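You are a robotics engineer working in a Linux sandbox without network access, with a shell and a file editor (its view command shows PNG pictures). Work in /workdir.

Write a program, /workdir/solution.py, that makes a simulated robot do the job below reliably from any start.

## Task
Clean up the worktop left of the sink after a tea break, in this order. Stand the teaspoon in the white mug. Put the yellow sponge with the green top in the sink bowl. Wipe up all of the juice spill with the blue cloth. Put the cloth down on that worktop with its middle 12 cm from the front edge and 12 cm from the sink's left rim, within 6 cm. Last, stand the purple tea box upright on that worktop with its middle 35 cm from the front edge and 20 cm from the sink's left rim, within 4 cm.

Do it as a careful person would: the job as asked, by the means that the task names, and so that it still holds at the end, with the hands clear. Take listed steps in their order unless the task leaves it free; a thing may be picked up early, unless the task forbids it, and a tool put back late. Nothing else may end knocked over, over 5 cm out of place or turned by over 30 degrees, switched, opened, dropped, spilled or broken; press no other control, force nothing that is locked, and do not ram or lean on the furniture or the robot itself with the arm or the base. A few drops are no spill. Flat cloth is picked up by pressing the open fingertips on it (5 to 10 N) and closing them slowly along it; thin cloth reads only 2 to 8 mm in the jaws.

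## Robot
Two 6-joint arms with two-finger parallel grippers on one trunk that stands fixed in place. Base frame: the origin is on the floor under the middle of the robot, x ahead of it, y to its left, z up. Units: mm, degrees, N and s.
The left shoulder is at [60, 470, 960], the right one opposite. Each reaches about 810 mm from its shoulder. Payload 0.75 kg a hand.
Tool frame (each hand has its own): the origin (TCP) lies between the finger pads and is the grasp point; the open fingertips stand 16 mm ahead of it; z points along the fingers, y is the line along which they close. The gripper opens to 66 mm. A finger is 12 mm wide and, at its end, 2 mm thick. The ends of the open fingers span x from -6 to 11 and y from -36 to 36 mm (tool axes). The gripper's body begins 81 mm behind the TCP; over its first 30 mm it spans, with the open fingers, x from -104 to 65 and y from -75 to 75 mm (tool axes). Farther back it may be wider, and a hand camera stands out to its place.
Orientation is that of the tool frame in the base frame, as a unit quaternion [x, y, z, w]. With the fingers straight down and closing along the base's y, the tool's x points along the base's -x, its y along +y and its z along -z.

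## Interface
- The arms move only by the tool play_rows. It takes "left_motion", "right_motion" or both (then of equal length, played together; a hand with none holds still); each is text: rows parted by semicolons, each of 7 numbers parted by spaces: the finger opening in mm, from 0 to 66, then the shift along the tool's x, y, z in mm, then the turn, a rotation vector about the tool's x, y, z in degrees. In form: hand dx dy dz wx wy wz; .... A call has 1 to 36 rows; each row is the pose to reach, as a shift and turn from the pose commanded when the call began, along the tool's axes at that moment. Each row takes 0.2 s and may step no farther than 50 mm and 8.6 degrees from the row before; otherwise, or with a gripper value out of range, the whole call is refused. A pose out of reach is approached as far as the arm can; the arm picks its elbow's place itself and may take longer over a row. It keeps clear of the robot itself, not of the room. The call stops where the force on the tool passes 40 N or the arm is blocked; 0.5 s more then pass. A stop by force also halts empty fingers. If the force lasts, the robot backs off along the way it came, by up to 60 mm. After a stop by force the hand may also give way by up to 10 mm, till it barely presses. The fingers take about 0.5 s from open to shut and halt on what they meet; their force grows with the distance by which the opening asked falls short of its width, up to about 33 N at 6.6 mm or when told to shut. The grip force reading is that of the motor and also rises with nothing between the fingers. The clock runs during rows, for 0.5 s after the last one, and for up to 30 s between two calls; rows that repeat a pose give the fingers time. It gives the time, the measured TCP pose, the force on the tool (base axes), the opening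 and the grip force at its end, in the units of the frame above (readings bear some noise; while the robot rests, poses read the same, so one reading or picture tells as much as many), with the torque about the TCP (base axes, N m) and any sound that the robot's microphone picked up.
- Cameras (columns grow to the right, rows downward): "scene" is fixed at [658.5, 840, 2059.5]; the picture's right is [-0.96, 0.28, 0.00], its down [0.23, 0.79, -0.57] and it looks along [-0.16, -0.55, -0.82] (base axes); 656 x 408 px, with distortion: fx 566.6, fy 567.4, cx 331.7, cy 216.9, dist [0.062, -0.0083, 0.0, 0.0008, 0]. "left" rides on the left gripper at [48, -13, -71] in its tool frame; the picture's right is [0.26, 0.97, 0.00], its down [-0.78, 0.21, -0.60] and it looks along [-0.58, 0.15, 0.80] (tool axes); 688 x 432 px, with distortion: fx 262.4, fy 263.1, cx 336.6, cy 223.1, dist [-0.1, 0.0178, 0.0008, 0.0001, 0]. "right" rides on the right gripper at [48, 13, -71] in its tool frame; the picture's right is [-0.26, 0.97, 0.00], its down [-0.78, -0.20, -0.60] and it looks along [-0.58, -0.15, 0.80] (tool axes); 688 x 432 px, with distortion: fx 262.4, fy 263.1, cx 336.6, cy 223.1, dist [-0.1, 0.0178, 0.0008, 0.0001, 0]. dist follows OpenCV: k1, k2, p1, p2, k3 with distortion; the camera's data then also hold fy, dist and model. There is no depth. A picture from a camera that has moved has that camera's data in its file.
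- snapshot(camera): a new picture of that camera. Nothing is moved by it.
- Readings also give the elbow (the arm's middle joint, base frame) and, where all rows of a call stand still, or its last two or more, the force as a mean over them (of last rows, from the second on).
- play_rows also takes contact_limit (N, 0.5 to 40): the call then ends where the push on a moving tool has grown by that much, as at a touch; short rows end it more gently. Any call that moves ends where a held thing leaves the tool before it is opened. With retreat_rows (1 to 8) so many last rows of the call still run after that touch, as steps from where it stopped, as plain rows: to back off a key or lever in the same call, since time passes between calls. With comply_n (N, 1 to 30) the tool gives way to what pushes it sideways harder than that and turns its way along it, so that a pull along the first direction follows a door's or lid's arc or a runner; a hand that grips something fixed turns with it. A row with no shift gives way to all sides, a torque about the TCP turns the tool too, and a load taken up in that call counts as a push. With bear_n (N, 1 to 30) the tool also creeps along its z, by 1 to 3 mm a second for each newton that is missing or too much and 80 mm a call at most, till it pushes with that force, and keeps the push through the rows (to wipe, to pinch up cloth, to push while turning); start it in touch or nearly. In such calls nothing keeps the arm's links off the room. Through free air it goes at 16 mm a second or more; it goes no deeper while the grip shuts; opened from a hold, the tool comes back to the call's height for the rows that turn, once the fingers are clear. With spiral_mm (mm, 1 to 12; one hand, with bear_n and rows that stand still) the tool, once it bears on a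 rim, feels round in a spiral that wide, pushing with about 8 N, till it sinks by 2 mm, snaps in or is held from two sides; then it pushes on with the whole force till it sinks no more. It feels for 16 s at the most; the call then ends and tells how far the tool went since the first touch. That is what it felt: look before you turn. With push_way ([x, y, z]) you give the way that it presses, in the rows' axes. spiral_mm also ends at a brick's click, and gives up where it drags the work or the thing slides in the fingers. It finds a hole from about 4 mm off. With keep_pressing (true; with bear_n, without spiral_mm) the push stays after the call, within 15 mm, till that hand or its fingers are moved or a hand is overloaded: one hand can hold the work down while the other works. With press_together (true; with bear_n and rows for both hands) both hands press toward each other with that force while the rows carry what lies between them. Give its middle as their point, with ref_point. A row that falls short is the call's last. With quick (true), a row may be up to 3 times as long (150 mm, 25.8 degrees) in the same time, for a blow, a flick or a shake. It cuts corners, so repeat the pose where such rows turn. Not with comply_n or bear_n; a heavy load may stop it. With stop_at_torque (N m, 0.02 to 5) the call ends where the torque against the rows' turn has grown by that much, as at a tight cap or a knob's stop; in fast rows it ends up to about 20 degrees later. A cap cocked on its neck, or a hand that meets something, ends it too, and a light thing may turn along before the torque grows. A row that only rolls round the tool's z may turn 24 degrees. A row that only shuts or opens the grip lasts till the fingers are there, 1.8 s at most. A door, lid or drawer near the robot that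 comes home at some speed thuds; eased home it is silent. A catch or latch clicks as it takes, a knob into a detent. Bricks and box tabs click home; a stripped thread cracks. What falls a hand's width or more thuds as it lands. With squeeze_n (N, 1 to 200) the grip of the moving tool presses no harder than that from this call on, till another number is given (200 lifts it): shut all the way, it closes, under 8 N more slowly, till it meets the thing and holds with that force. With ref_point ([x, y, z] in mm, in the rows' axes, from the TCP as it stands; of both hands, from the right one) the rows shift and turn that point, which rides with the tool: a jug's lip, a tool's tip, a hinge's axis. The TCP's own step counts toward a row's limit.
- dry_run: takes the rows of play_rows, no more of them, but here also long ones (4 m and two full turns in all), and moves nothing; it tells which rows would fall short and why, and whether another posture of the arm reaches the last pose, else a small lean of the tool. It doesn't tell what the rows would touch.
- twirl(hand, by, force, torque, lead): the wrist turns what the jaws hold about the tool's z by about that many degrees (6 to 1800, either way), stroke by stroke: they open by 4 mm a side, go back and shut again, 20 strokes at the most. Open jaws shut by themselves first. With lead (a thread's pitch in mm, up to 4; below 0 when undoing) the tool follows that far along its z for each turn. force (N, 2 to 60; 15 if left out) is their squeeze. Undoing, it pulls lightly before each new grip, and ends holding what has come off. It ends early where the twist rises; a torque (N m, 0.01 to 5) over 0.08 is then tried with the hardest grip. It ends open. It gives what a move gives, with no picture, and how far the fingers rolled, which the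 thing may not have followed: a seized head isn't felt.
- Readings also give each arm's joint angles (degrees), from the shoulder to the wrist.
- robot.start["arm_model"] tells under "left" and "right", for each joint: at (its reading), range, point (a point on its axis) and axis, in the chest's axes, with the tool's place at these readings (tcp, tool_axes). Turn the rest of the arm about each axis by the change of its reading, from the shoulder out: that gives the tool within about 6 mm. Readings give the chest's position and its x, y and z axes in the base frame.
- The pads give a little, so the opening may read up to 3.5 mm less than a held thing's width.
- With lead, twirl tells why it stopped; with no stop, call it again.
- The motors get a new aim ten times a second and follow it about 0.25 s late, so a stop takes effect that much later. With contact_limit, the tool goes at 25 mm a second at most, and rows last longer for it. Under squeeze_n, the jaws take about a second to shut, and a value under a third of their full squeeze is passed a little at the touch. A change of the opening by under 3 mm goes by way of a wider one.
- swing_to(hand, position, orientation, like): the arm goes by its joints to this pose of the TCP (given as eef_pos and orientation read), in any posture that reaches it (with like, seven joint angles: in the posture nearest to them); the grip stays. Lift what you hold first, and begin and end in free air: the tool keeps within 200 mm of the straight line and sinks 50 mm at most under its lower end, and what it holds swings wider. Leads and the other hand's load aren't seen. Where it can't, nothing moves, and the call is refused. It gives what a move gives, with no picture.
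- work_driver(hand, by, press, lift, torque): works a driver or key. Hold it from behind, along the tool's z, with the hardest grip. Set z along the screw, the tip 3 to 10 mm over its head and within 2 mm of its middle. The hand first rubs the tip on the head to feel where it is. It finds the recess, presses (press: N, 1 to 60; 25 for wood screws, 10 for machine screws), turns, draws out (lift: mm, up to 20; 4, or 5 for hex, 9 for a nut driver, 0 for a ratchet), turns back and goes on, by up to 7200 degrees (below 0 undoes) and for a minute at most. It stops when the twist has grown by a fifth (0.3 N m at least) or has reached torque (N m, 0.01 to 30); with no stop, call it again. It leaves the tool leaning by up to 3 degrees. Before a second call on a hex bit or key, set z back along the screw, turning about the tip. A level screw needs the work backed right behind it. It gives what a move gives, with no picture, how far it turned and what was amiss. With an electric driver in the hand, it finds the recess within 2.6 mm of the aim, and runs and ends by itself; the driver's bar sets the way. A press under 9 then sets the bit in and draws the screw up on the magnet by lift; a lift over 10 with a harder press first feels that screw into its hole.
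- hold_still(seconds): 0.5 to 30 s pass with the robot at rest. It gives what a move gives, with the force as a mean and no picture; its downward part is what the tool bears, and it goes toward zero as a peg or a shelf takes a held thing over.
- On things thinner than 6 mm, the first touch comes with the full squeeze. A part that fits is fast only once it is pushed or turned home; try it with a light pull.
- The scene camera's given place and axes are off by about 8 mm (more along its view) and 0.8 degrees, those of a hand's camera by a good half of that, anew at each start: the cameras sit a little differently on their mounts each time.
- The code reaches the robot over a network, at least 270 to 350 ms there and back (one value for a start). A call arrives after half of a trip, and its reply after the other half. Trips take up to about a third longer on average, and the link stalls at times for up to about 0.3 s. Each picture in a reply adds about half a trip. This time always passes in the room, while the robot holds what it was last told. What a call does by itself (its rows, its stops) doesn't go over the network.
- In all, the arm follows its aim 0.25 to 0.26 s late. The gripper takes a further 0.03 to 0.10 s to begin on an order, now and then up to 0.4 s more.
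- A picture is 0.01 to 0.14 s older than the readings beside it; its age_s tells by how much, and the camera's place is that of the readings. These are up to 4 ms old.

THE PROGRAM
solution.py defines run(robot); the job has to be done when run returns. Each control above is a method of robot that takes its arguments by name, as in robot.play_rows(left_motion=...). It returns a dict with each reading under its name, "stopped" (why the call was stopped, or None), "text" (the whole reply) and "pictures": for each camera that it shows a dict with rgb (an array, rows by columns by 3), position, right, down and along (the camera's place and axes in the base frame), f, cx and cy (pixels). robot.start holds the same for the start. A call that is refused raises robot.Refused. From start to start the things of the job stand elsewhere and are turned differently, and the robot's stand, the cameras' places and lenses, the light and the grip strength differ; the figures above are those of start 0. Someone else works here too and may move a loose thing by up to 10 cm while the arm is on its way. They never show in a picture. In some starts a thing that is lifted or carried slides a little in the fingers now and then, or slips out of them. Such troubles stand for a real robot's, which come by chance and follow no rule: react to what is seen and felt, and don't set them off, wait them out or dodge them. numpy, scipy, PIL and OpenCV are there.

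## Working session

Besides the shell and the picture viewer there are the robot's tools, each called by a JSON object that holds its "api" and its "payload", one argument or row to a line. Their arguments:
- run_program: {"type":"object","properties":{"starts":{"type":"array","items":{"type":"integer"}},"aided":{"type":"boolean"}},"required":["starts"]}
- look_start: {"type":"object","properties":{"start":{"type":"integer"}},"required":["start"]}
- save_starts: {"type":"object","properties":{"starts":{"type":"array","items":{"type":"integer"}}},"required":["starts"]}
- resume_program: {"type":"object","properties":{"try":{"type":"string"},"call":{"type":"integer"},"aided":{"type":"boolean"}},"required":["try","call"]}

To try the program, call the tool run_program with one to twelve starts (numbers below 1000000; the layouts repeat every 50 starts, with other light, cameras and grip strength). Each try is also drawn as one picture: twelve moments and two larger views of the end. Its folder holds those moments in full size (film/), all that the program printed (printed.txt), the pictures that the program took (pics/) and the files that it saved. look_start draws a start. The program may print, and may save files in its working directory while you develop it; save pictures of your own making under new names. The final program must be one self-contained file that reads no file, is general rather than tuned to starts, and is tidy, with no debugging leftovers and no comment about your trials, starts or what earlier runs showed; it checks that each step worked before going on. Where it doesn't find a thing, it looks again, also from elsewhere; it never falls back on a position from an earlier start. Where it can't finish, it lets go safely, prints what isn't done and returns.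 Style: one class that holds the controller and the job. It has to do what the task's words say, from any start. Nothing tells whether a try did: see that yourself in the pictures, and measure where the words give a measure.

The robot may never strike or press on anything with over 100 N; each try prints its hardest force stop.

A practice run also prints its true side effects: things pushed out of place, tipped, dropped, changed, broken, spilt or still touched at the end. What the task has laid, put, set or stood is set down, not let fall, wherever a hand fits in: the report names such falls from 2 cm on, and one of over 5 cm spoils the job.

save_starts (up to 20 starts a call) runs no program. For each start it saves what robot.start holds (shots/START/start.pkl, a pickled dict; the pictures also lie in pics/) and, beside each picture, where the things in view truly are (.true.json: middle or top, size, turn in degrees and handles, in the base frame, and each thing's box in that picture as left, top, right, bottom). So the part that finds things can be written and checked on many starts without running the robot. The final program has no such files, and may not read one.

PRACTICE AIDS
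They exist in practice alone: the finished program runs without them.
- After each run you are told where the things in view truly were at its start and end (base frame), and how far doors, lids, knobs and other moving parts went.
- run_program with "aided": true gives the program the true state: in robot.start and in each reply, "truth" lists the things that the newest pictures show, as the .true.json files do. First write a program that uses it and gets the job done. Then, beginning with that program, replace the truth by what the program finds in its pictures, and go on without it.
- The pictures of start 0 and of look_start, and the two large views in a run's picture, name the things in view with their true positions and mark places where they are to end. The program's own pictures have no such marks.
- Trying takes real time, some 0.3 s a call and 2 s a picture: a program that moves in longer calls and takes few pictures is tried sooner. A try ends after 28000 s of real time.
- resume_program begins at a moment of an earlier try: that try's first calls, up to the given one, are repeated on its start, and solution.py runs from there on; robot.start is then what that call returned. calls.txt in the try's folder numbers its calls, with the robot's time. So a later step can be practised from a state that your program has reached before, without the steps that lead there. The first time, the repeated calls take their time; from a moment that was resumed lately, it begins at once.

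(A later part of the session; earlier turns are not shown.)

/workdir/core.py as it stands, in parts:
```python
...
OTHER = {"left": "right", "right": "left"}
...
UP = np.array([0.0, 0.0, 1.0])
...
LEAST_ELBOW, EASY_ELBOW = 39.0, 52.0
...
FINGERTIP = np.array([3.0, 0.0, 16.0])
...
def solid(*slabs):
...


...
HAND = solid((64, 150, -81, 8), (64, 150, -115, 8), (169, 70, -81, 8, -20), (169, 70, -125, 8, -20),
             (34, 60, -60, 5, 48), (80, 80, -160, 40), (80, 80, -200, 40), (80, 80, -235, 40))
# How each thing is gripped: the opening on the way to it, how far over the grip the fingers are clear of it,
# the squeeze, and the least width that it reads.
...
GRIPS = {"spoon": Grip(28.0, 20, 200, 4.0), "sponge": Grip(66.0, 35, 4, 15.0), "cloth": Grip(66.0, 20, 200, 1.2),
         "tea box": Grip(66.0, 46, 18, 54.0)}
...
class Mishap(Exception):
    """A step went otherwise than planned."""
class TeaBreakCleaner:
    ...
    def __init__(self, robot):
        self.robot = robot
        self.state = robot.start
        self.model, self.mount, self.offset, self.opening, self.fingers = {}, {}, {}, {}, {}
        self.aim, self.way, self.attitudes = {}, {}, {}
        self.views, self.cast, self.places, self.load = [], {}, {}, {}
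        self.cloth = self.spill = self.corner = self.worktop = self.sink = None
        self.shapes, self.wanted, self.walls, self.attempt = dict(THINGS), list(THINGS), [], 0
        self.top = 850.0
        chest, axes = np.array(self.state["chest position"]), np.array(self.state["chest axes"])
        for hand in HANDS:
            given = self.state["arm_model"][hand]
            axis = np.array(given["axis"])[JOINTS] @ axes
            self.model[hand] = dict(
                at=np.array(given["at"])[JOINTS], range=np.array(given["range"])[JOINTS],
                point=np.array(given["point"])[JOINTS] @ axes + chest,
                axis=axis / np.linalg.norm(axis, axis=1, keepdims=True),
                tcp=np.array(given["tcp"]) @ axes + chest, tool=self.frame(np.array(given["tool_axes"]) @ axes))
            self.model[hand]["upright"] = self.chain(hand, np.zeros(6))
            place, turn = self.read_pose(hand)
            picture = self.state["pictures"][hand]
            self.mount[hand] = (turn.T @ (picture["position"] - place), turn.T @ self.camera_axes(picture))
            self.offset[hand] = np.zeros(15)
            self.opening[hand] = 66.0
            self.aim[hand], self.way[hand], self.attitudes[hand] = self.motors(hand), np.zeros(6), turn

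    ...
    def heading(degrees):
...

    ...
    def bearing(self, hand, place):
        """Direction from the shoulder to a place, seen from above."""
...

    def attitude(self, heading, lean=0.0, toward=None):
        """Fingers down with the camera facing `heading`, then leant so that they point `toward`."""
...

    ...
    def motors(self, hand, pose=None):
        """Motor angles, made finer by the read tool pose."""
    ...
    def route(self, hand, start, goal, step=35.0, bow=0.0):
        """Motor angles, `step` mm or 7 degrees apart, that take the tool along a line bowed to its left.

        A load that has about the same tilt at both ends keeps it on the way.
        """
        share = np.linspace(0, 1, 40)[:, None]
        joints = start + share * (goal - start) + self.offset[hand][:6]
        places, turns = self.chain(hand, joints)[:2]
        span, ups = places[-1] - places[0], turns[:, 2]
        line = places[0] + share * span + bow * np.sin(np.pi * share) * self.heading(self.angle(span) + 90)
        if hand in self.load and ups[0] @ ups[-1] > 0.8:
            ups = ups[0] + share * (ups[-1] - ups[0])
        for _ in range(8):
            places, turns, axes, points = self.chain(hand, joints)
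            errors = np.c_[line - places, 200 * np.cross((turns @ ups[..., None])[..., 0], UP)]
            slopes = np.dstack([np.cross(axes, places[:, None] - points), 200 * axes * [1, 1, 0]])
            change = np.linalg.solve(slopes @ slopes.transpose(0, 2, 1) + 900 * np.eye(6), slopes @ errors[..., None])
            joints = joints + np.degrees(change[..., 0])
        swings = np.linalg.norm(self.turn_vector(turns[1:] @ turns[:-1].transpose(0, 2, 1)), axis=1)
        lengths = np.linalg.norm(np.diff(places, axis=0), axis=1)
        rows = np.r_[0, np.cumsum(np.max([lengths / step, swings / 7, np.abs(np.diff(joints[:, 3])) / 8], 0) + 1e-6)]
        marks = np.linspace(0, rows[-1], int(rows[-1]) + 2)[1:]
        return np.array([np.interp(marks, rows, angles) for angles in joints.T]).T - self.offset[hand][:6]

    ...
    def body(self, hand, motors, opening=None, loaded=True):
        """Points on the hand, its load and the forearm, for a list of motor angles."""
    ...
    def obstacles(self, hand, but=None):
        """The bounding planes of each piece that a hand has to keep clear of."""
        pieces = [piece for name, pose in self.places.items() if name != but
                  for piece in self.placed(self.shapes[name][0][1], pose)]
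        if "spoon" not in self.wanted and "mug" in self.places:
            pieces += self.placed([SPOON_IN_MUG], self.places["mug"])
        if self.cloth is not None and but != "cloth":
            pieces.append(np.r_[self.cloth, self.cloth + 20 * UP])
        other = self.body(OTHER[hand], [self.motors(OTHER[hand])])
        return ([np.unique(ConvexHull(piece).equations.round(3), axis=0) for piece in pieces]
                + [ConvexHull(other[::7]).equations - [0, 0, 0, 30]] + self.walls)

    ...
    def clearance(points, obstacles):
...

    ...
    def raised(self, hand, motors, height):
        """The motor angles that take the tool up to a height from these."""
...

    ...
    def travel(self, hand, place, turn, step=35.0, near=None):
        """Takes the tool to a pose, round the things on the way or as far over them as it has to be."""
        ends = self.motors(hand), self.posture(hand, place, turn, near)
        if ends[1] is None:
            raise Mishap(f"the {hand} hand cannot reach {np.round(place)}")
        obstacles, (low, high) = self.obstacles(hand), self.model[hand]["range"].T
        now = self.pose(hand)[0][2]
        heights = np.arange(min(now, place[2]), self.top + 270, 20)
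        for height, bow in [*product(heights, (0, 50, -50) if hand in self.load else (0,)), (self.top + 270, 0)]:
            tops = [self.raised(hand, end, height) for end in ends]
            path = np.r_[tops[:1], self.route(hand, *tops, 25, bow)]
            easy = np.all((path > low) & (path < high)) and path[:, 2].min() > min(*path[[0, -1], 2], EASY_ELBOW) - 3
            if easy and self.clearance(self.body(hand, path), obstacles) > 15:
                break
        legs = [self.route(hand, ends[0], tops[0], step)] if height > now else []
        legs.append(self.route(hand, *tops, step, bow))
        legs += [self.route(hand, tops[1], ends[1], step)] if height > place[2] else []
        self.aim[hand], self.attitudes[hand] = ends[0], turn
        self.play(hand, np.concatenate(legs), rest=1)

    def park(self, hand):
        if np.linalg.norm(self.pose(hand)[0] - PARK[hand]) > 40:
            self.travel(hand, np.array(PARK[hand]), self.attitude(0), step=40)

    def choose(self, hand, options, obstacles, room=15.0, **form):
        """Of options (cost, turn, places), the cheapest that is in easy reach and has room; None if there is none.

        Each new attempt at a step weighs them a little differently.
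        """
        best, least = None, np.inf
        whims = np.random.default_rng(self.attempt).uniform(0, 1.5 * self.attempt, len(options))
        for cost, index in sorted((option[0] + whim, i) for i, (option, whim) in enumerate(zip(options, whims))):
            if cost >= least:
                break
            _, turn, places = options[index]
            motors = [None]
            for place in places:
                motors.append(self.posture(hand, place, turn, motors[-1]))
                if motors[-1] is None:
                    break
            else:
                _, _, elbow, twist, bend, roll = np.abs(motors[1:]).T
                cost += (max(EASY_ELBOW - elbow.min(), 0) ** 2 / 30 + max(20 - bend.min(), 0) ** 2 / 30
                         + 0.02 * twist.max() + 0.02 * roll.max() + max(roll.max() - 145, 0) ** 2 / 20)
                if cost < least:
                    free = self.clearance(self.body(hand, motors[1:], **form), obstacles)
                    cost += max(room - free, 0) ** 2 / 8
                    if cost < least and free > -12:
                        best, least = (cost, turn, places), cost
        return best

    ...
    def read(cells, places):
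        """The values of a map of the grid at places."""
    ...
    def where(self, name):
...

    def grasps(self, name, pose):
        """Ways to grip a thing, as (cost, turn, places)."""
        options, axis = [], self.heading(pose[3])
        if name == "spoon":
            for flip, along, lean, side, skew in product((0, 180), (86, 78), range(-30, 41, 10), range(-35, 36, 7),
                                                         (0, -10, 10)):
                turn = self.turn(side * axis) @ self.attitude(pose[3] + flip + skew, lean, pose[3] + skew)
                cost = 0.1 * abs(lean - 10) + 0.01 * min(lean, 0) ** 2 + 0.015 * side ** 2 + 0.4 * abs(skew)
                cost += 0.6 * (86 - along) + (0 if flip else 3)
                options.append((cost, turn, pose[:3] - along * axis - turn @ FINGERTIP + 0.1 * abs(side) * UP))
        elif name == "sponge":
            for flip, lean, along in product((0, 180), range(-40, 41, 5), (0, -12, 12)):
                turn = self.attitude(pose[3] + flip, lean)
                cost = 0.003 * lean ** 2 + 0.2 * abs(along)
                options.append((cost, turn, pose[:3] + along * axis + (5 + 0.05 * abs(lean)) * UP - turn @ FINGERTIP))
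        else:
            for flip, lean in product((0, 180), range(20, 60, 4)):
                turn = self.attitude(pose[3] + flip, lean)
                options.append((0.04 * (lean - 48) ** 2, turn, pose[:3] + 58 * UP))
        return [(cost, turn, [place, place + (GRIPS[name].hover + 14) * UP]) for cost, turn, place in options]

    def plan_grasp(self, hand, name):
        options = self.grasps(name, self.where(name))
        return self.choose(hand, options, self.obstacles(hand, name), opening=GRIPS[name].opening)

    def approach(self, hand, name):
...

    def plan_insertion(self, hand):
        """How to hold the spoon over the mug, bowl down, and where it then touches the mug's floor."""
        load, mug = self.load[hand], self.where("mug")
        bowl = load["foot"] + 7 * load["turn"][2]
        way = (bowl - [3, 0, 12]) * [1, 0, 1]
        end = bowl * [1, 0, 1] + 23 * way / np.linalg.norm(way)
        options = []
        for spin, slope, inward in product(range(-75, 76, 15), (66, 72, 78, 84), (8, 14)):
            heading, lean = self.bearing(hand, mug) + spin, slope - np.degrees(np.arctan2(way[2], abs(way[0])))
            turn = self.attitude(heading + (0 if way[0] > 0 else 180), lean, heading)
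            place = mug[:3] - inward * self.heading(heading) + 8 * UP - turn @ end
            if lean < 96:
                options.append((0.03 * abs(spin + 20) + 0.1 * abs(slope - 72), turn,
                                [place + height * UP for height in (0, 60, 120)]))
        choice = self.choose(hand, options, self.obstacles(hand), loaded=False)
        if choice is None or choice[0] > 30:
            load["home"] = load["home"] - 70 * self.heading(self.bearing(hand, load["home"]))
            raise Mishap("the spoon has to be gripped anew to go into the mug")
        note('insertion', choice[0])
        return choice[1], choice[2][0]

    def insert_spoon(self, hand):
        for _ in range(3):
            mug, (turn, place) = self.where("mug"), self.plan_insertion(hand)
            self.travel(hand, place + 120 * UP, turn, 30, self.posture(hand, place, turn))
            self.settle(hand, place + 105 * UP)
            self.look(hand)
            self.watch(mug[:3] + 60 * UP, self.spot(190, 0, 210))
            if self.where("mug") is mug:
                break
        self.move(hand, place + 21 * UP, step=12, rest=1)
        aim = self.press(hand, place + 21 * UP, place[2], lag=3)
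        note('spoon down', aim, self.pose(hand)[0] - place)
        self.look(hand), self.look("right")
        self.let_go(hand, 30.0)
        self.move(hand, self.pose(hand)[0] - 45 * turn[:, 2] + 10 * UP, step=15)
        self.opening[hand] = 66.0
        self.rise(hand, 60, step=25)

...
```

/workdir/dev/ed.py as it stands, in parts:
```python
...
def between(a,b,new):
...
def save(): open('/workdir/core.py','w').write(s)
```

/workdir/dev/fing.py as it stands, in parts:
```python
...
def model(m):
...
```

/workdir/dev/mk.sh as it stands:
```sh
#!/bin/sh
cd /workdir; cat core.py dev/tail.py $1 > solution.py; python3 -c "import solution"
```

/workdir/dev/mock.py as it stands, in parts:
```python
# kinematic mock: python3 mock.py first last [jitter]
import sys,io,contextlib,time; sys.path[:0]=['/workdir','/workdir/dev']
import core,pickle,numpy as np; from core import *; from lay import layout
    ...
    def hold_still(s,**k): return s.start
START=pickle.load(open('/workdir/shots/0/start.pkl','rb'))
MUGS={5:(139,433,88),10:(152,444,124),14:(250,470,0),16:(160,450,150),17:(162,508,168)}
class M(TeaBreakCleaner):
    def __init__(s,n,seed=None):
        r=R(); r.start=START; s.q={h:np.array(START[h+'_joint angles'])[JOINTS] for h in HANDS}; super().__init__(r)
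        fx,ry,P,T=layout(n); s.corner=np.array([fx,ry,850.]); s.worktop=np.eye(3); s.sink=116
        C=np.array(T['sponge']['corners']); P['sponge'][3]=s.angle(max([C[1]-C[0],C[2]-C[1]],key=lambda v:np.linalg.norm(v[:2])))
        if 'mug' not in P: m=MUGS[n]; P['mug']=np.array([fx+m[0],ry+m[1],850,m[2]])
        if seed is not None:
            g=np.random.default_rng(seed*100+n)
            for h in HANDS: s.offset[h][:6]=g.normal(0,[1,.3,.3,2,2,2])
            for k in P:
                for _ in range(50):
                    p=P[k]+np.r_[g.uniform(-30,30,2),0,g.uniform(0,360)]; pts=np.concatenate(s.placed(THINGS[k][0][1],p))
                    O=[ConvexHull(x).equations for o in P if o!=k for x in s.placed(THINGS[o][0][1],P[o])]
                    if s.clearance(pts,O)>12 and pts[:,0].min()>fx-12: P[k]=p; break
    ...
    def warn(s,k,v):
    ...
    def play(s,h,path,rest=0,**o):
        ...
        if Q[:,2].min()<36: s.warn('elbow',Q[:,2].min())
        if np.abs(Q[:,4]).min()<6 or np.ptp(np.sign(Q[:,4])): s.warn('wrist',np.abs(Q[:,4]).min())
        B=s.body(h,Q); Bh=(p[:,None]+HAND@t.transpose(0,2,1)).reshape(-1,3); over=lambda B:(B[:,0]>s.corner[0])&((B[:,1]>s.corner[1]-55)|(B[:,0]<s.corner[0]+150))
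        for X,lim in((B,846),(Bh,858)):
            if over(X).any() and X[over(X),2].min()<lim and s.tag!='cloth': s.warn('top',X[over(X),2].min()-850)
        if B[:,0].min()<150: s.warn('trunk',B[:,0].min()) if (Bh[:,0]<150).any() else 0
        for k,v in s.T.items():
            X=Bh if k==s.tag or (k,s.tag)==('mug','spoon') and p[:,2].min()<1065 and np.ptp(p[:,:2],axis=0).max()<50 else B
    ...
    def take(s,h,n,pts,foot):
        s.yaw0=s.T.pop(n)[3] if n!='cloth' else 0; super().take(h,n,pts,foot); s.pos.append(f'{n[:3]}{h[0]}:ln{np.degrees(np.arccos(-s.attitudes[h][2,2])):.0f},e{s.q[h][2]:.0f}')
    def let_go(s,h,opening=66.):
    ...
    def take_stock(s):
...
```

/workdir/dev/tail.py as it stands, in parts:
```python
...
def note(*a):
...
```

View /workdir/v/a.jpg

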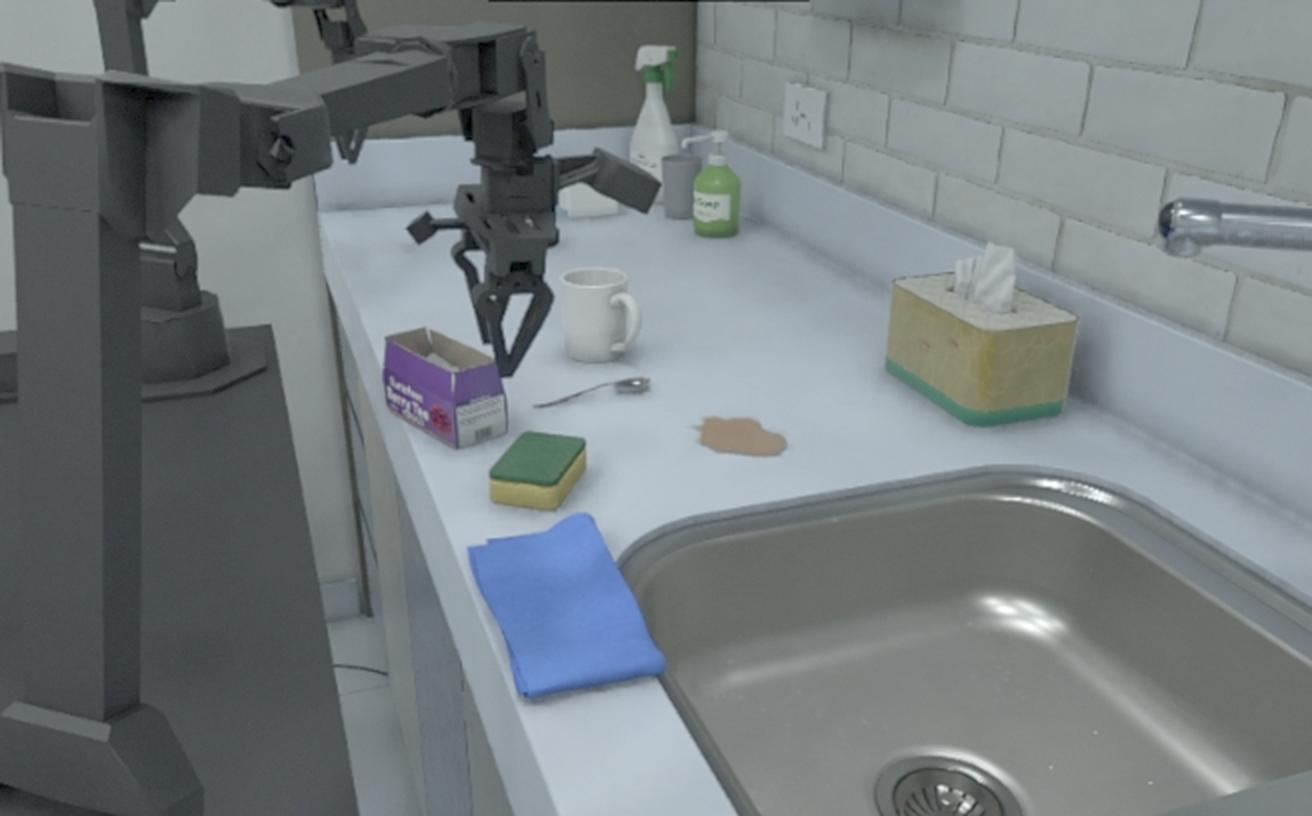

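```bash
cd /workdir && cp core.py dev/core_v3.py && cat > /tmp/e.py <<'E'
import sys; sys.path.insert(0,'/workdir/dev'); import ed; from ed import *
rep("""             (34, 60, -60, 5, 48), (80, 80, -160, 40), (80, 80, -200, 40), (80, 80, -235, 40))
""","""             (8, 60, -58, 3, 61), (20, 60, -70, 3, 57), (80, 80, -160, 40), (80, 80, -200, 40), (80, 80, -235, 40))
# The plate and the post on which an arm stands, from its shoulder.
STAND = [solid((400, 1000, -120, 1, -60), (400, 1000, -70, 1, -60)), solid((200, 200, -70, 100), (130, 130, 45, 65))]
""")
rep("""        other = self.body(OTHER[hand], [self.motors(OTHER[hand])])
""","""        pieces += [piece + self.model[hand]["point"][1] for piece in STAND]
        other = self.body(OTHER[hand], [self.motors(OTHER[hand])])
""")
between("    def grasps(self, name, pose):","        elif name == \"sponge\":",'''    def grasps(self, hand, name):
        """Ways to grip a thing, as (cost, turn, places)."""
        pose = self.where(name)
        options, axis = [], self.heading(pose[3])
        if name == "spoon":
            for flip, lean in product((0, 180), range(-30, 41, 10)):
                insertion = self.plan_insertion(hand, FINGERTIP + 82 * axis @ self.attitude(pose[3] + flip, lean, pose[3]))
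                base = 0.1 * abs(lean - 10) + 0.01 * min(lean, 0) ** 2 + (0 if flip else 3)
                base += 40 if insertion is None else insertion[0]
                for along, side, skew in product((86, 78), range(-35, 36, 7), (0, -10, 10)):
                    turn = self.turn(side * axis) @ self.attitude(pose[3] + flip + skew, lean, pose[3] + skew)
                    cost = base + 0.015 * side ** 2 + 0.4 * abs(skew) + 0.6 * (86 - along)
                    options.append((cost, turn, pose[:3] - along * axis - turn @ FINGERTIP + 0.1 * abs(side) * UP))
''')
rep("""        options = self.grasps(name, self.where(name))
        return self.choose(hand, options, self.obstacles(hand, name), opening=GRIPS[name].opening)
""","""        return self.choose(hand, self.grasps(hand, name), self.obstacles(hand, name), opening=GRIPS[name].opening)
""")
between("    def plan_insertion(self, hand):","        way = (bowl",'''    def plan_insertion(self, hand, bowl):
        """How to hold a spoon whose bowl lies at this place of the tool frame, so that it stands on the mug's floor."""
        mug = self.where("mug")
''')
between("        choice = self.choose(hand, options, self.obstacles(hand), loaded=False)","            self.travel(hand, place + 120 * UP",'''        choice = self.choose(hand, options, self.obstacles(hand, "spoon"), loaded=False, opening=GRIPS["spoon"].opening)
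        return choice if choice and choice[0] < 30 else None

    def insert_spoon(self, hand):
        load = self.load[hand]
        for _ in range(3):
            mug, choice = self.where("mug"), self.plan_insertion(hand, load["foot"] + 7 * load["turn"][2])
            if choice is None:
                load["home"] = load["home"] - 70 * self.heading(self.bearing(hand, load["home"]))
                raise Mishap("the spoon has to be gripped anew to go into the mug")
            _, turn, (place, _, _) = choice
            note('insertion', choice[0])
''')
save()
E
python3 /tmp/e.py; sed -i 's/17:(162,508,168)}/17:(162,508,168),18:(200,450,60)}/; s/np.arccos(-s.attitudes\[h\]\[2,2\])/np.arccos(min(1,-s.attitudes[h][2,2]))/; s/for X,lim in ((B,846)/for X,lim in ((B,843)/' dev/mock.py
python3 - <<'E'
s=open('/workdir/dev/mock.py').read()
s=s.replace("if np.abs(Q[:,4]).min()<6 or np.ptp(np.sign(Q[:,4])): s.warn","if (np.abs(Q[:,4]).min()<6 or np.ptp(np.sign(Q[:,4]))) and (h in s.load and s.tag!='spoon' or len(Q)<4): s.warn")
s=s.replace("        if B[:,0].min()<150: s.warn('trunk',B[:,0].min()) if (Bh[:,0]<150).any() else 0\n","""        d=s.clearance(Bh,[ConvexHull(x+s.model[h]['point'][1]).equations for x in STAND])
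        if d<8: s.warn('trunk',d)
        if Q[:,2].max()>150: s.warn('folded',-Q[:,2].max())
""")
open('/workdir/dev/mock.py','w').write(s)
import pickle; print(pickle.load(open('/workdir/shots/0/start.pkl','rb'))['arm_model']['left']['range'])
E
python3 dev/mock.py 0 19
```

```text
[[-175.0, 175.0], [-104.0, 70.0], [0.0, 0.0], [2.0, 178.0], [-175.0, 175.0], [-105.0, 126.0], [-175.0, 175.0]]
0  spol:ln25,e51 spol:ln12,e60 spor:ln10,e55 clol:ln45,e54 d0 teal:ln48,e72 d0 {'top@press<pick<pick<stand_spo': -5, 'top@pick<pick<stand_spo': -6, 'top@rise<pick<pick<stand_spo': -4, 'hit mug@travel<lower_loa<set_down<recover': -15, 'top@press<lower_loa<set_down<recover': -5, 'top@rise<set_down<recover': -16} ['the spoon has to be gripped anew to go into t'] 6s
1  spol:ln0,e94 spol:ln0,e58 spor:ln15,e55 clol:ln45,e64 d0 teal:ln48,e133 d0   3s
2  spol:ln0,e59 spor:ln25,e55 clol:ln45,e54 d0 teal:ln48,e62 d0   2s
3  spol:ln0,e51 spor:ln30,e60 clol:ln45,e54 d0 teal:ln48,e80 d16 {'hit mug@wipe_spil': 3}  3s
4  spol:ln7,e97 spor:ln10,e62 clol:ln45,e53 d0 teal:ln44,e135 d0   3s
5  spol:ln10,e55 spor:ln0,e65 clol:ln45,e48 d15 teal:ln44,e131 d0 {'folded@insert_sp<stand_spo': -157, 'folded@rise<insert_sp<stand_spo': -157, 'folded@travel<behold<look_roun<stand_spo': -151}  3s
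6  spol:ln12,e65 spor:ln40,e52 clol:ln45,e64 d0 teal:ln48,e139 d0 {'top@pick<pick<stand_spo': -4, 'limit@travel<lower_loa<set_down<sink_spon': -11, 'elbow@travel<lower_loa<set_down<sink_spon': 14}  3s
7  spol:ln20,e54 spol:ln20,e55 spol:ln10,e52 spor:ln40,e50 clol:ln45,e54 d0 teal:ln48,e116 d0 {'hit tea box@travel<approach<pick<pick<stand_spo': 1, 'hit tea box@settle<approach<pick<pick': 4, 'hit tea box@pick<pick<stand_spo': 4, 'hit tea box@press<pick<pick<stand_spo': 4, 'top@pick<pick<stand_spo': -5, 'top@rise<pick<pick<stand_spo': -5, 'hit tea box@rise<pick<pick<stand_spo': -3, 'hit tea box@rise<recover': -3, 'hit tea box@travel<lower_loa<set_down<recover': -1, 'top@press<lower_loa<set_down<recover': -6, 'top@rise<set_down<recover': -9, 'hit tea box@wipe_spil': -2} ['the spoon has to be gripped anew to go into t'] 8s
8  spol:ln14,e56 spol:ln0,e73 spor:ln25,e60 clol:ln45,e54 d0 teal:ln48,e130 d8   3s
9  spol:ln28,e52 spor:ln15,e56 clol:ln45,e53 d0 teal:ln48,e126 d0 {'top@press<pick<pick<stand_spo': -5, 'top@pick<pick<stand_spo': -5}  3s
10  spol:ln7,e93 spor:ln10,e57 clol:ln45,e65 d0 teal:ln48,e131 d0   3s
11  spol:ln10,e66 spor:ln5,e55 clol:ln45,e48 d0 teal:ln48,e128 d0   3s
12  spol:ln21,e52 spol:ln0,e67 spor:ln15,e55 clol:ln45,e48 d0 teal:ln48,e123 d0 {'top@pick<pick<stand_spo': -5, 'top@rise<pick<pick<stand_spo': -5}  3s
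13  spol:ln10,e77 spor:ln10,e59 clol:ln45,e48 d0 teal:ln48,e81 d0   3s
14  spol:ln14,e54 spor:ln15,e55 clol:ln45,e64 d0 teal:ln48,e139 d0   3s
15  spol:ln7,e60 spor:ln10,e61 clol:ln45,e53 d0 teal:ln48,e128 d0   3s
16  spol:ln17,e71 spol:ln12,e54 spor:ln10,e56 clol:ln45,e53 d0 teal:ln48,e90 d0 {'top@pick<pick<stand_spo': -5, 'hit mug@travel<lower_loa<set_down<recover': -10, 'top@press<lower_loa<set_down<recover': -5, 'top@rise<set_down<recover': -12, 'folded@insert_sp<stand_spo': -154, 'folded@rise<insert_sp<stand_spo': -154} ['the spoon has to be gripped anew to go into t'] 6s
17  spol:ln21,e52 spor:ln10,e48 clol:ln45,e53 d0 teal:ln48,e73 d0 {'top@pick<pick<stand_spo': -4}  3s
18  spol:ln21,e49 spor:ln10,e55 clol:ln45,e48 d0 teal:ln48,e133 d0 {'top@pick<pick<stand_spo': -4, 'folded@insert_sp<stand_spo': -150, 'folded@rise<insert_sp<stand_spo': -150}  3s
19  spol:ln40,e78 spor:ln20,e54 clol:ln45,e48 d30 teal:ln48,e70 d0 {'top@press<pick<pick<stand_spo': 6, 'top@pick<pick<stand_spo': -6, 'top@rise<pick<pick<stand_spo': -6}  3s
```

```bash
cd /workdir && cat > /tmp/d.py <<'E'
import sys; sys.path[:0]=['/workdir','/workdir/dev']
from mock import *
for n in (0,7,16,5):
    m=M(n); m.take_stock(); m.park('right'); pose=m.places['spoon']; axis=m.heading(pose[3]); mug=m.places['mug']
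    print(n,'spoon',pose,'mug',mug,'r',np.hypot(mug[0]-60,mug[1]-470))
    for flip in (0,180):
        o=[]
        for lean in range(-30,41,10):
            c=m.plan_insertion('left',FINGERTIP+82*axis@m.attitude(pose[3]+flip,lean,pose[3]))
            o.append('%d:%s'%(lean,'-' if c is None else '%.0f/ln%.0f'%(c[0],np.degrees(np.arccos(-c[1][2,2])))))
        print(flip,' '.join(o))
    g=m.plan_grasp('left','spoon'); print(g[0],axis@g[1]*100,g[1][:,2]*100)
E
python3 /tmp/d.py
```

```text
0 spoon [ 510.  293.  850. -106.] mug [532. 424. 850. 177.] r 474.23622805517505
0 -30:- -20:- -10:29/ln91 0:12/ln75 10:6/ln71 20:6/ln61 30:6/ln52 40:5/ln42
180 -30:- -20:- -10:18/ln79 0:10/ln81 10:6/ln71 20:7/ln61 30:4/ln46 40:2/ln42
44.59686028444546 [ 97.  17. -17.] [-32.  27. -91.]
7 spoon [ 477.   83.  850. -113.] mug [665. 377. 850.  76.] r 612.1061999359262
0 -30:- -20:- -10:29/ln91 0:12/ln75 10:6/ln71 20:6/ln61 30:6/ln52 40:5/ln42
180 -30:- -20:- -10:13/ln91 0:6/ln81 10:8/ln71 20:6/ln55 30:3/ln52 40:2/ln42
76.31306067221257 [-93. -17. -34.] [ 18.  29. -94.]
16 spoon [501. 220. 850. -73.] mug [450. 350. 850. 150.] r 408.0441152620633
0 -30:- -20:- -10:29/ln91 0:12/ln75 10:6/ln71 20:6/ln61 30:6/ln52 40:5/ln42
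180 -30:- -20:- -10:18/ln79 0:10/ln81 10:7/ln71 20:7/ln61 30:5/ln46 40:2/ln42
35.12511364003648 [ 98.  -0. -17.] [-28.  10. -96.]
5 spoon [498. 224. 850. 158.] mug [428. 333. 850.  88.] r 392.674165180242
0 -30:- -20:- -10:29/ln91 0:12/ln75 10:6/ln71 20:6/ln61 30:6/ln52 40:5/ln42
180 -30:- -20:- -10:13/ln91 0:5/ln81 10:7/ln71 20:7/ln61 30:5/ln46 40:2/ln42
16.62351286153999 [ 98.  -0. -17.] [ 16.  -7. -98.]
```

```bash
cd /workdir && cat > /tmp/e.py <<'E'
import sys; sys.path.insert(0,'/workdir/dev'); import ed; from ed import *
rep("""        if hand in self.load and ups[0] @ ups[-1] > 0.8:""","""        if hand in self.load and self.load[hand]["name"] != "sponge" and ups[0] @ ups[-1] > 0.8:""")
rep("A load that has about the same tilt at both ends keeps it on the way.","A load whose tilt matters keeps it on the way, if it has about the same one at both ends.")
between("        obstacles, (low, high) = self.obstacles(hand), self.model[hand][\"range\"].T","    def park(self, hand):",'''        obstacles, (low, high) = self.obstacles(hand), self.model[hand]["range"].T
        levels, best, most = (self.pose(hand)[0][2], place[2]), None, -np.inf
        first, last = (min(self.clearance(self.body(hand, [end]), obstacles) - 3, 12) for end in ends)
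        heights = np.arange(min(levels), max(self.top + 280, *levels) + 1, 20)
        for height, bow in product(heights, (0, 50, -50) if hand in self.load else (0,)):
            tops = [self.raised(hand, end, height) for end in ends]
            legs = [(self.route(hand, ends[0], tops[0], step), first)] if height > levels[0] else []
            legs.append((self.route(hand, *tops, step, bow), 15))
            legs += [(self.route(hand, tops[1], ends[1], step), last)] if height > levels[1] else []
            path = np.concatenate([leg for leg, _ in legs])
            margin = min(*(self.clearance(self.body(hand, leg), obstacles) - room for leg, room in legs),
                         5 * np.minimum(path - low, high - path).min(),
                         2 * (path[:, 2].min() - min(ends[0][2], ends[1][2], tops[0][2], tops[1][2], EASY_ELBOW) + 3))
            if margin > most:
                best, most = path, margin
            if margin > 0:
                break
        self.aim[hand], self.attitudes[hand] = ends[0], turn
        self.play(hand, best, rest=1)

''')
rep("base += 40 if insertion is None else insertion[0]","base += 60 if insertion is None or insertion[0] > 25 else insertion[0]")
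rep("choice[0] < 30 else None","choice[0] < 45 else None")
save()
s=open('/workdir/dev/mock.py').read()
s=s.replace("        if 'mug' not in P:","        P['spoon'][:3]+=45*s.heading(P['spoon'][3])\n        if 'mug' not in P:")
s=s.replace("((B,843)","((B,843)").replace("X[over(X),2].min()<lim and","X[over(X),2].min()<lim-(3 if X is B else 0) and")
open('/workdir/dev/mock.py','w').write(s)
E
python3 /tmp/e.py; python3 dev/mock.py 0 19
```

```text
0  spol:ln12,e73 spor:ln10,e55 clol:ln45,e54 d0 teal:ln48,e72 d0   3s
1  spol:ln7,e78 spol:ln0,e58 spor:ln15,e55 clol:ln45,e64 d0 teal:ln48,e133 d0   3s
2  spol:ln0,e60 spor:ln25,e55 clol:ln45,e54 d0 teal:ln48,e62 d0   2s
3  spol:ln0,e62 spor:ln30,e60 clol:ln45,e54 d0 teal:ln48,e80 d16 {'hit mug@wipe_spil': 3}  3s
4  spol:ln0,e82 spor:ln10,e62 clol:ln45,e53 d0 teal:ln44,e135 d0   3s
5  spol:ln0,e58 spor:ln0,e65 clol:ln45,e48 d15 teal:ln44,e131 d0 {'folded@insert_sp<stand_spo': -161, 'folded@press<insert_sp<stand_spo': -153, 'folded@rise<insert_sp<stand_spo': -161, 'folded@travel<behold<look_roun<stand_spo': -155}  3s
6  spol:ln10,e72 spor:ln40,e52 clol:ln45,e64 d0 teal:ln48,e139 d0   3s
7  spol:ln0,e54 spor:ln40,e50 clol:ln45,e54 d0 teal:ln48,e116 d0 {'hit tea box@wipe_spil': -2}  2s
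8  spol:ln0,e47 spol:ln0,e73 spor:ln25,e60 clol:ln45,e54 d0 teal:ln48,e130 d8   3s
9  spol:ln14,e54 spor:ln15,e56 clol:ln45,e53 d0 teal:ln48,e126 d0   3s
10  spol:ln10,e92 spor:ln10,e57 clol:ln45,e65 d0 teal:ln48,e131 d0   3s
11  spol:ln0,e68 spor:ln5,e55 clol:ln45,e48 d0 teal:ln48,e128 d0   3s
12  spol:ln21,e59 spol:ln0,e67 spor:ln15,e55 clol:ln45,e48 d0 teal:ln48,e123 d0   3s
13  spol:ln0,e77 spor:ln10,e59 clol:ln45,e48 d0 teal:ln48,e81 d0   3s
14  spol:ln0,e81 spor:ln15,e55 clol:ln45,e64 d0 teal:ln48,e139 d0   3s
15  spol:ln7,e73 spor:ln10,e61 clol:ln45,e53 d0 teal:ln48,e128 d0   3s
16  spol:ln10,e76 spor:ln10,e56 clol:ln45,e53 d0 teal:ln48,e90 d0   3s
17  spol:ln7,e51 spor:ln10,e48 clol:ln45,e53 d0 teal:ln48,e73 d0   3s
18  spol:ln14,e47 spor:ln10,e55 clol:ln45,e48 d0 teal:ln48,e133 d0 {'folded@insert_sp<stand_spo': -151, 'folded@rise<insert_sp<stand_spo': -151}  3s
19  spol:ln40,e77 spor:ln20,e54 clol:ln45,e48 d30 teal:ln48,e70 d0 {'top@press<pick<pick<stand_spo': 6, 'top@pick<pick<stand_spo': 3, 'top@rise<pick<pick<stand_spo': 3}  3s
```

```bash
cd /workdir && cat > /tmp/e.py <<'E'
import sys; sys.path.insert(0,'/workdir/dev'); import ed; from ed import *
rep("""                cost += (max(EASY_ELBOW - elbow.min(), 0) ** 2 / 30 + max(20 - bend.min(), 0) ** 2 / 30
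                         + 0.02 * twist.max() + 0.02 * roll.max() + max(roll.max() - 145, 0) ** 2 / 20)
""","""                strains = [EASY_ELBOW - elbow.min(), elbow.max() - 138, 20 - bend.min(), roll.max() - 143]
                cost += (np.maximum(strains, 0) ** 2).sum() / 30 + 0.02 * (twist.max() + roll.max())
""")
save()
E
python3 /tmp/e.py; python3 dev/mock.py 5 5; python3 dev/mock.py 18 18; sh dev/mk.sh
```

```text
5  spol:ln0,e58 spor:ln0,e65 clol:ln45,e48 d15 teal:ln44,e131 d0 {'folded@insert_sp<stand_spo': -152, 'folded@rise<insert_sp<stand_spo': -152}  3s
18  spol:ln14,e47 spor:ln10,e55 clol:ln45,e48 d0 teal:ln48,e133 d0 {'folded@insert_sp<stand_spo': -151, 'folded@rise<insert_sp<stand_spo': -151}  3s
```

{"api": "run_program", "payload": {
  "starts": [1,5,7,19],
  "aided": true
}}

```text
start 1: the program ran to its end; ended at 511 s after 281 calls; force stops 0; side effects: none; picture: runs/018_start1/film.png
truly, at the start (base frame, mm): teaspoon middle [491.0, 179.0, 857.0], turned -6.0 degrees; mug white top [588.0, 416.0, 857.0], turned -108.0 degrees; sponge middle [389.0, 38.0, 866.0]; sink bowl top [626.0, -267.0, 712.0], turned -90.0 degrees; blue cloth middle [344.0, -153.0, 856.0], its own corners [[295.0, -40.0, 851.0], [297.0, -58.0, 860.0], [311.0, -43.0, 857.0], [309.0, -48.0, 855.0]], 27% lying open; left worktop top [638.0, 580.0, 850.0], turned -90.0 degrees; tea box middle [321.0, 216.0, 889.0], turned 89.0 degrees; mug middle [583.0, 399.0, 897.0], turned -108.0 degrees
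truly, at the end (base frame, mm): teaspoon middle [625.0, 434.0, 920.0], turned 161.0 degrees; mug white top [607.0, 443.0, 857.0], turned -117.0 degrees; sponge middle [561.0, -210.0, 725.0]; sink bowl top [626.0, -267.0, 712.0], turned -90.0 degrees; blue cloth middle [426.0, 69.0, 868.0], its own corners [[358.0, 29.0, 851.0], [363.0, 10.0, 864.0], [349.0, 33.0, 858.0], [353.0, 38.0, 855.0]], 16% lying open; tea box middle [638.0, 149.0, 889.0], turned 150.0 degrees; mug middle [598.0, 427.0, 897.0], turned -117.0 degrees
truly, parts that move: tap spout turns from 0 (shut) to 100 (open) degrees: 0 at the start, 0 to 0 on the way, 0 at the end; tap lever turns from 0 (shut) to 24 (open) degrees: -0 at the start, -0 to -0 on the way, -0 at the end
The job is done.

start 5: the program ran to its end; ended at 581 s after 322 calls; force stops 0; side effects: none; picture: runs/018_start5/film.png
truly, at the start (base frame, mm): teaspoon middle [498.0, 224.0, 857.0], turned 158.0 degrees; sponge middle [352.0, -32.0, 866.0]; sink bowl top [625.0, -317.0, 712.0], turned -90.0 degrees; blue cloth middle [344.0, -203.0, 856.0], its own corners [[295.0, -90.0, 851.0], [297.0, -108.0, 860.0], [311.0, -93.0, 857.0], [309.0, -98.0, 855.0]], 27% lying open; left worktop top [638.0, 530.0, 850.0], turned -90.0 degrees; tea box middle [332.0, 153.0, 889.0], turned 111.0 degrees; mug middle [429.0, 351.0, 897.0], turned 88.0 degrees
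truly, at the end (base frame, mm): teaspoon middle [449.0, 316.0, 924.0], turned 149.0 degrees; mug white top [428.0, 333.0, 857.0], turned 88.0 degrees; sponge middle [553.0, -252.0, 726.0]; sink bowl top [625.0, -317.0, 712.0], turned -90.0 degrees; blue cloth middle [434.0, 1.0, 867.0], its own corners [[382.0, -95.0, 868.0], [355.0, -56.0, 892.0], [338.0, -48.0, 889.0], [348.0, -53.0, 888.0]], 21% lying open; left worktop top [638.0, 530.0, 850.0], turned -90.0 degrees; tea box middle [639.0, 102.0, 889.0], turned 148.0 degrees; mug middle [429.0, 351.0, 897.0], turned 88.0 degrees
truly, parts that move: tap lever turns from 0 (shut) to 24 (open) degrees: -0 at the start, -0 to -0 on the way, -0 at the end; tap spout turns from 0 (shut) to 100 (open) degrees: 0 at the start, 0 to 0 on the way, 0 at the end
stand the tea box at its place: the fingers have missed the tea box
stand the tea box at its place: the left arm was stopped: stopped in row 2 (left hand): the held thing left the tool; the commanded pose is now the measured one
The job is done.

start 7: the program ran to its end; ended at 376 s after 211 calls; force stops 0; side effects: none; picture: runs/018_start7/film.png
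truly, at the start (base frame, mm): teaspoon middle [477.0, 83.0, 857.0], turned -113.0 degrees; mug white top [665.0, 377.0, 857.0], turned 76.0 degrees; sponge middle [379.0, 99.0, 866.0]; sink bowl top [675.0, -267.0, 712.0], turned -90.0 degrees; blue cloth middle [394.0, -153.0, 856.0], its own corners [[345.0, -40.0, 851.0], [347.0, -58.0, 860.0], [361.0, -43.0, 857.0], [359.0, -48.0, 855.0]], 27% lying open; tea box middle [446.0, 201.0, 889.0], turned 0.0 degrees
truly, at the end (base frame, mm): teaspoon middle [680.0, 367.0, 919.0], turned 157.0 degrees; sponge middle [616.0, -215.0, 741.0]; sink bowl top [675.0, -267.0, 712.0], turned -90.0 degrees; blue cloth middle [467.0, 56.0, 866.0], its own corners [[389.0, -15.0, 859.0], [376.0, 13.0, 889.0], [368.0, 14.0, 876.0], [379.0, 7.0, 877.0]], 22% lying open; tea box middle [676.0, 153.0, 889.0], turned -27.0 degrees
truly, parts that move: tap lever turns from 0 (shut) to 24 (open) degrees: -0 at the start, -0 to -0 on the way, -0 at the end; tap spout turns from 0 (shut) to 100 (open) degrees: 0 at the start, 0 to 0 on the way, 0 at the end
The job is done.

start 19: the program ran to its end; ended at 382 s after 213 calls; force stops 0; side effects: none; picture: runs/018_start19/film.png
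truly, at the start (base frame, mm): teaspoon middle [478.0, 105.0, 857.0], turned -106.0 degrees; mug white top [382.0, 304.0, 857.0], turned 21.0 degrees; sponge middle [447.0, -21.0, 866.0]; sink bowl top [625.0, -317.0, 712.0], turned -90.0 degrees; blue cloth middle [344.0, -203.0, 856.0], its own corners [[295.0, -90.0, 851.0], [297.0, -108.0, 860.0], [311.0, -93.0, 857.0], [309.0, -98.0, 855.0]], 27% lying open; left worktop top [638.0, 530.0, 850.0], turned -90.0 degrees; tea box middle [350.0, 107.0, 889.0], turned -127.0 degrees; mug middle [399.0, 310.0, 897.0], turned 21.0 degrees
truly, at the end (base frame, mm): teaspoon middle [401.0, 294.0, 921.0], turned 151.0 degrees; mug white top [382.0, 304.0, 857.0], turned 21.0 degrees; sponge middle [557.0, -255.0, 726.0]; sink bowl top [625.0, -317.0, 712.0], turned -90.0 degrees; blue cloth middle [429.0, -1.0, 866.0], its own corners [[467.0, 102.0, 851.0], [481.0, 80.0, 870.0], [500.0, 79.0, 866.0], [484.0, 84.0, 864.0]], 22% lying open; tea box middle [635.0, 101.0, 889.0], turned -34.0 degrees; mug middle [399.0, 310.0, 897.0], turned 21.0 degrees
truly, parts that move: tap lever turns from 0 (shut) to 24 (open) degrees: -0 at the start, -0 to -0 on the way, -0 at the end; tap spout turns from 0 (shut) to 100 (open) degrees: 0 at the start, 0 to 0 on the way, 0 at the end
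The job is done.
```

```bash
cd /workdir; cat > dev/nt.sh <<'E'
#!/bin/sh
for r in "$@"; do echo "== $r"; grep -v "head pan\|stops so far" /workdir/runs/$r/notes.txt | cut -c1-190; done
E
grep -h "head pan" runs/018_start5/notes.txt | head -2; sh dev/nt.sh 018_start1 018_start5
```

```text
== 018_start1
42 spoon found [537.1 172.7 850.  353. ] closer [-5.1 -0.4  0.   0.5] 0.34 shift [ 4.9 -1.7 -0.9]
50 spoon found [533.6 172.5 850.  353.5] closer [ 9.  -0.5  0.   0. ] 0.99 shift [ 9.  -0.5  0.1]
63 spoon gripped [0.8 3.9 6.3] 7.60
65 insertion 5.44
81 spoon down None [ 1.1 -0.1 -2.1]
99 sponge found [387.3  38.6 850.  133. ] closer [ 0.3 -0.4  0.   0. ] 0.99 shift [-0.5 -0.   0. ]
102 sponge gripped [-0.8  0.2 -1.9] 56.50
115 set down sponge 2.98 [361.7  47.8 873.4] [361.7  47.8 864.4] [363.4  46.8 872.1] 56.50
119 clings 1 0
121 clings -1 0
128 sponge found [361.1  46.6 850.   66. ] closer [ 0.7  0.3  0.  -0.5] 0.99 shift [-0.5 -0.5  0.1]
131 sponge gripped [-2.9 -4.9 -3.9] 54.20
142 set down sponge 0.73 [ 554.5 -213.6  738.5] [ 554.5 -213.6  735.5] [ 558.3 -211.2  742.6] 40.40
146 clings 1 371
148 t 266.20 ['stopped in row 1 (right hand): the held thing left the tool; the commanded pose is now the measured one']
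159 clings 1 0
161 clings -1 0
163 sponge area 7504.00
180 cloth [ 344.1 -181.7  850. ] [ 342.3 -176.4  875. ] [ 342.3 -176.4  855. ] [ 343.8 -179.7  869.4]
185 t 323.80 ['stopped in row 1 (left hand): the held thing left the tool; the commanded pose is now the measured one']
187 cloth width 9.20
200 wipe 1.05 [  0.   0. -18.] [558.1  30.7 880.2]
211 juice left 35 seen 1.00
223 wipe 11.79 [  0.   0. -15.] [552.  309.5 876.9]
234 juice left 0 seen 1.00
242 set down cloth 4.99 [401.6  72.4 869. ] [401.6  72.4 875. ] [403.   72.9 880.3] 8.30
251 cloth at [20.8 -3.2  0. ]
257 tea box found [323.5 216.5 850.   90.5] closer [ 1.  -6.9  0.   5. ] 0.99 shift [-4.6  1.   5.2]
265 tea box gripped [-3.1  0.4 -1.5] 59.80
276 set down tea box 0.03 [636.1 149.1 911.3] [636.1 149.1 908.3] [637.6 146.7 912.3] 59.70
280 box at [639.6 146.5 850.  151. ] [634.8 148.8 850. ]
== 018_start5
40 spoon found [458.8 234.6 850.  158. ] closer [-3.5  2.   0.  -1. ] 0.83 shift [ 4.  -1.1  0. ]
50 spoon gripped [-0.2  0.5  9.7] 7.30
52 insertion 9.58
66 spoon down None [ 0.8 -0.3  0.6]
73 t 131.10 ["left hand out of reach, approached as far as the arm can: row 7 (row 7: the arm can't take that pose from this posture; short by 10.0 mm and 7.0 degrees)"]
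85 sponge found [351.7 -34.  850.    8.5] closer [0. 0. 0. 0.] 0.99 shift [0. 0. 0.]
88 sponge gripped [ 0.6 -1.1  1.7] 57.60
99 set down sponge 0.03 [ 554.5 -261.3  731.3] [ 554.5 -261.3  728.3] [ 556.9 -259.5  729.7] 51.30
103 clings 1 22
115 clings 1 0
117 clings -1 0
119 sponge area 6896.00
136 cloth [ 343.  -202.2  850. ] [ 337.4 -187.6  875. ] [ 337.4 -187.6  849. ] [ 341.  -193.   864.7]
142 cloth width 8.70
157 wipe 0.89 [  0.   0. -24.] [550.  -19.3 869.7]
168 juice left 0 seen 1.00
177 set down cloth 14.78 [419.9  -2.1 864.5] [419.9  -2.1 867.5] [421.2  -3.4 872.7] 7.80
186 cloth at [ 22.7 -24.    0. ]
192 tea box found [335.9 153.1 850.  114.5] closer [ 4.2 -8.   0.   5. ] 0.99 shift [-6.5  0.5  6.2]
200 tea box gripped [ 1.7 -0.3  0.5] 5.00
247 tea box found [308.7 140.5 850.  118. ] closer [ 1.7 -6.6  0.   3. ] 0.99 shift [-4.8 -1.6  4.6]
255 tea box gripped [ 0.1  0.4 -0.8] 60.10
257 t 461.30 ['stopped in row 2 (left hand): the held thing left the tool; the commanded pose is now the measured one']
304 tea box found [305.  140.1 850.  120. ] closer [ 6.2 -9.1  0.   4. ] 0.99 shift [-8.4  0.8  7.1]
312 tea box gripped [-0.9  1.  -0.1] 59.60
317 set down tea box 3.36 [639.9  98.2 908.6] [639.9  98.2 923.6] [640.6  95.9 929.4] 59.70
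321 box at [641.1  97.1 850.  149. ] [638.6  97.4 850. ]
```

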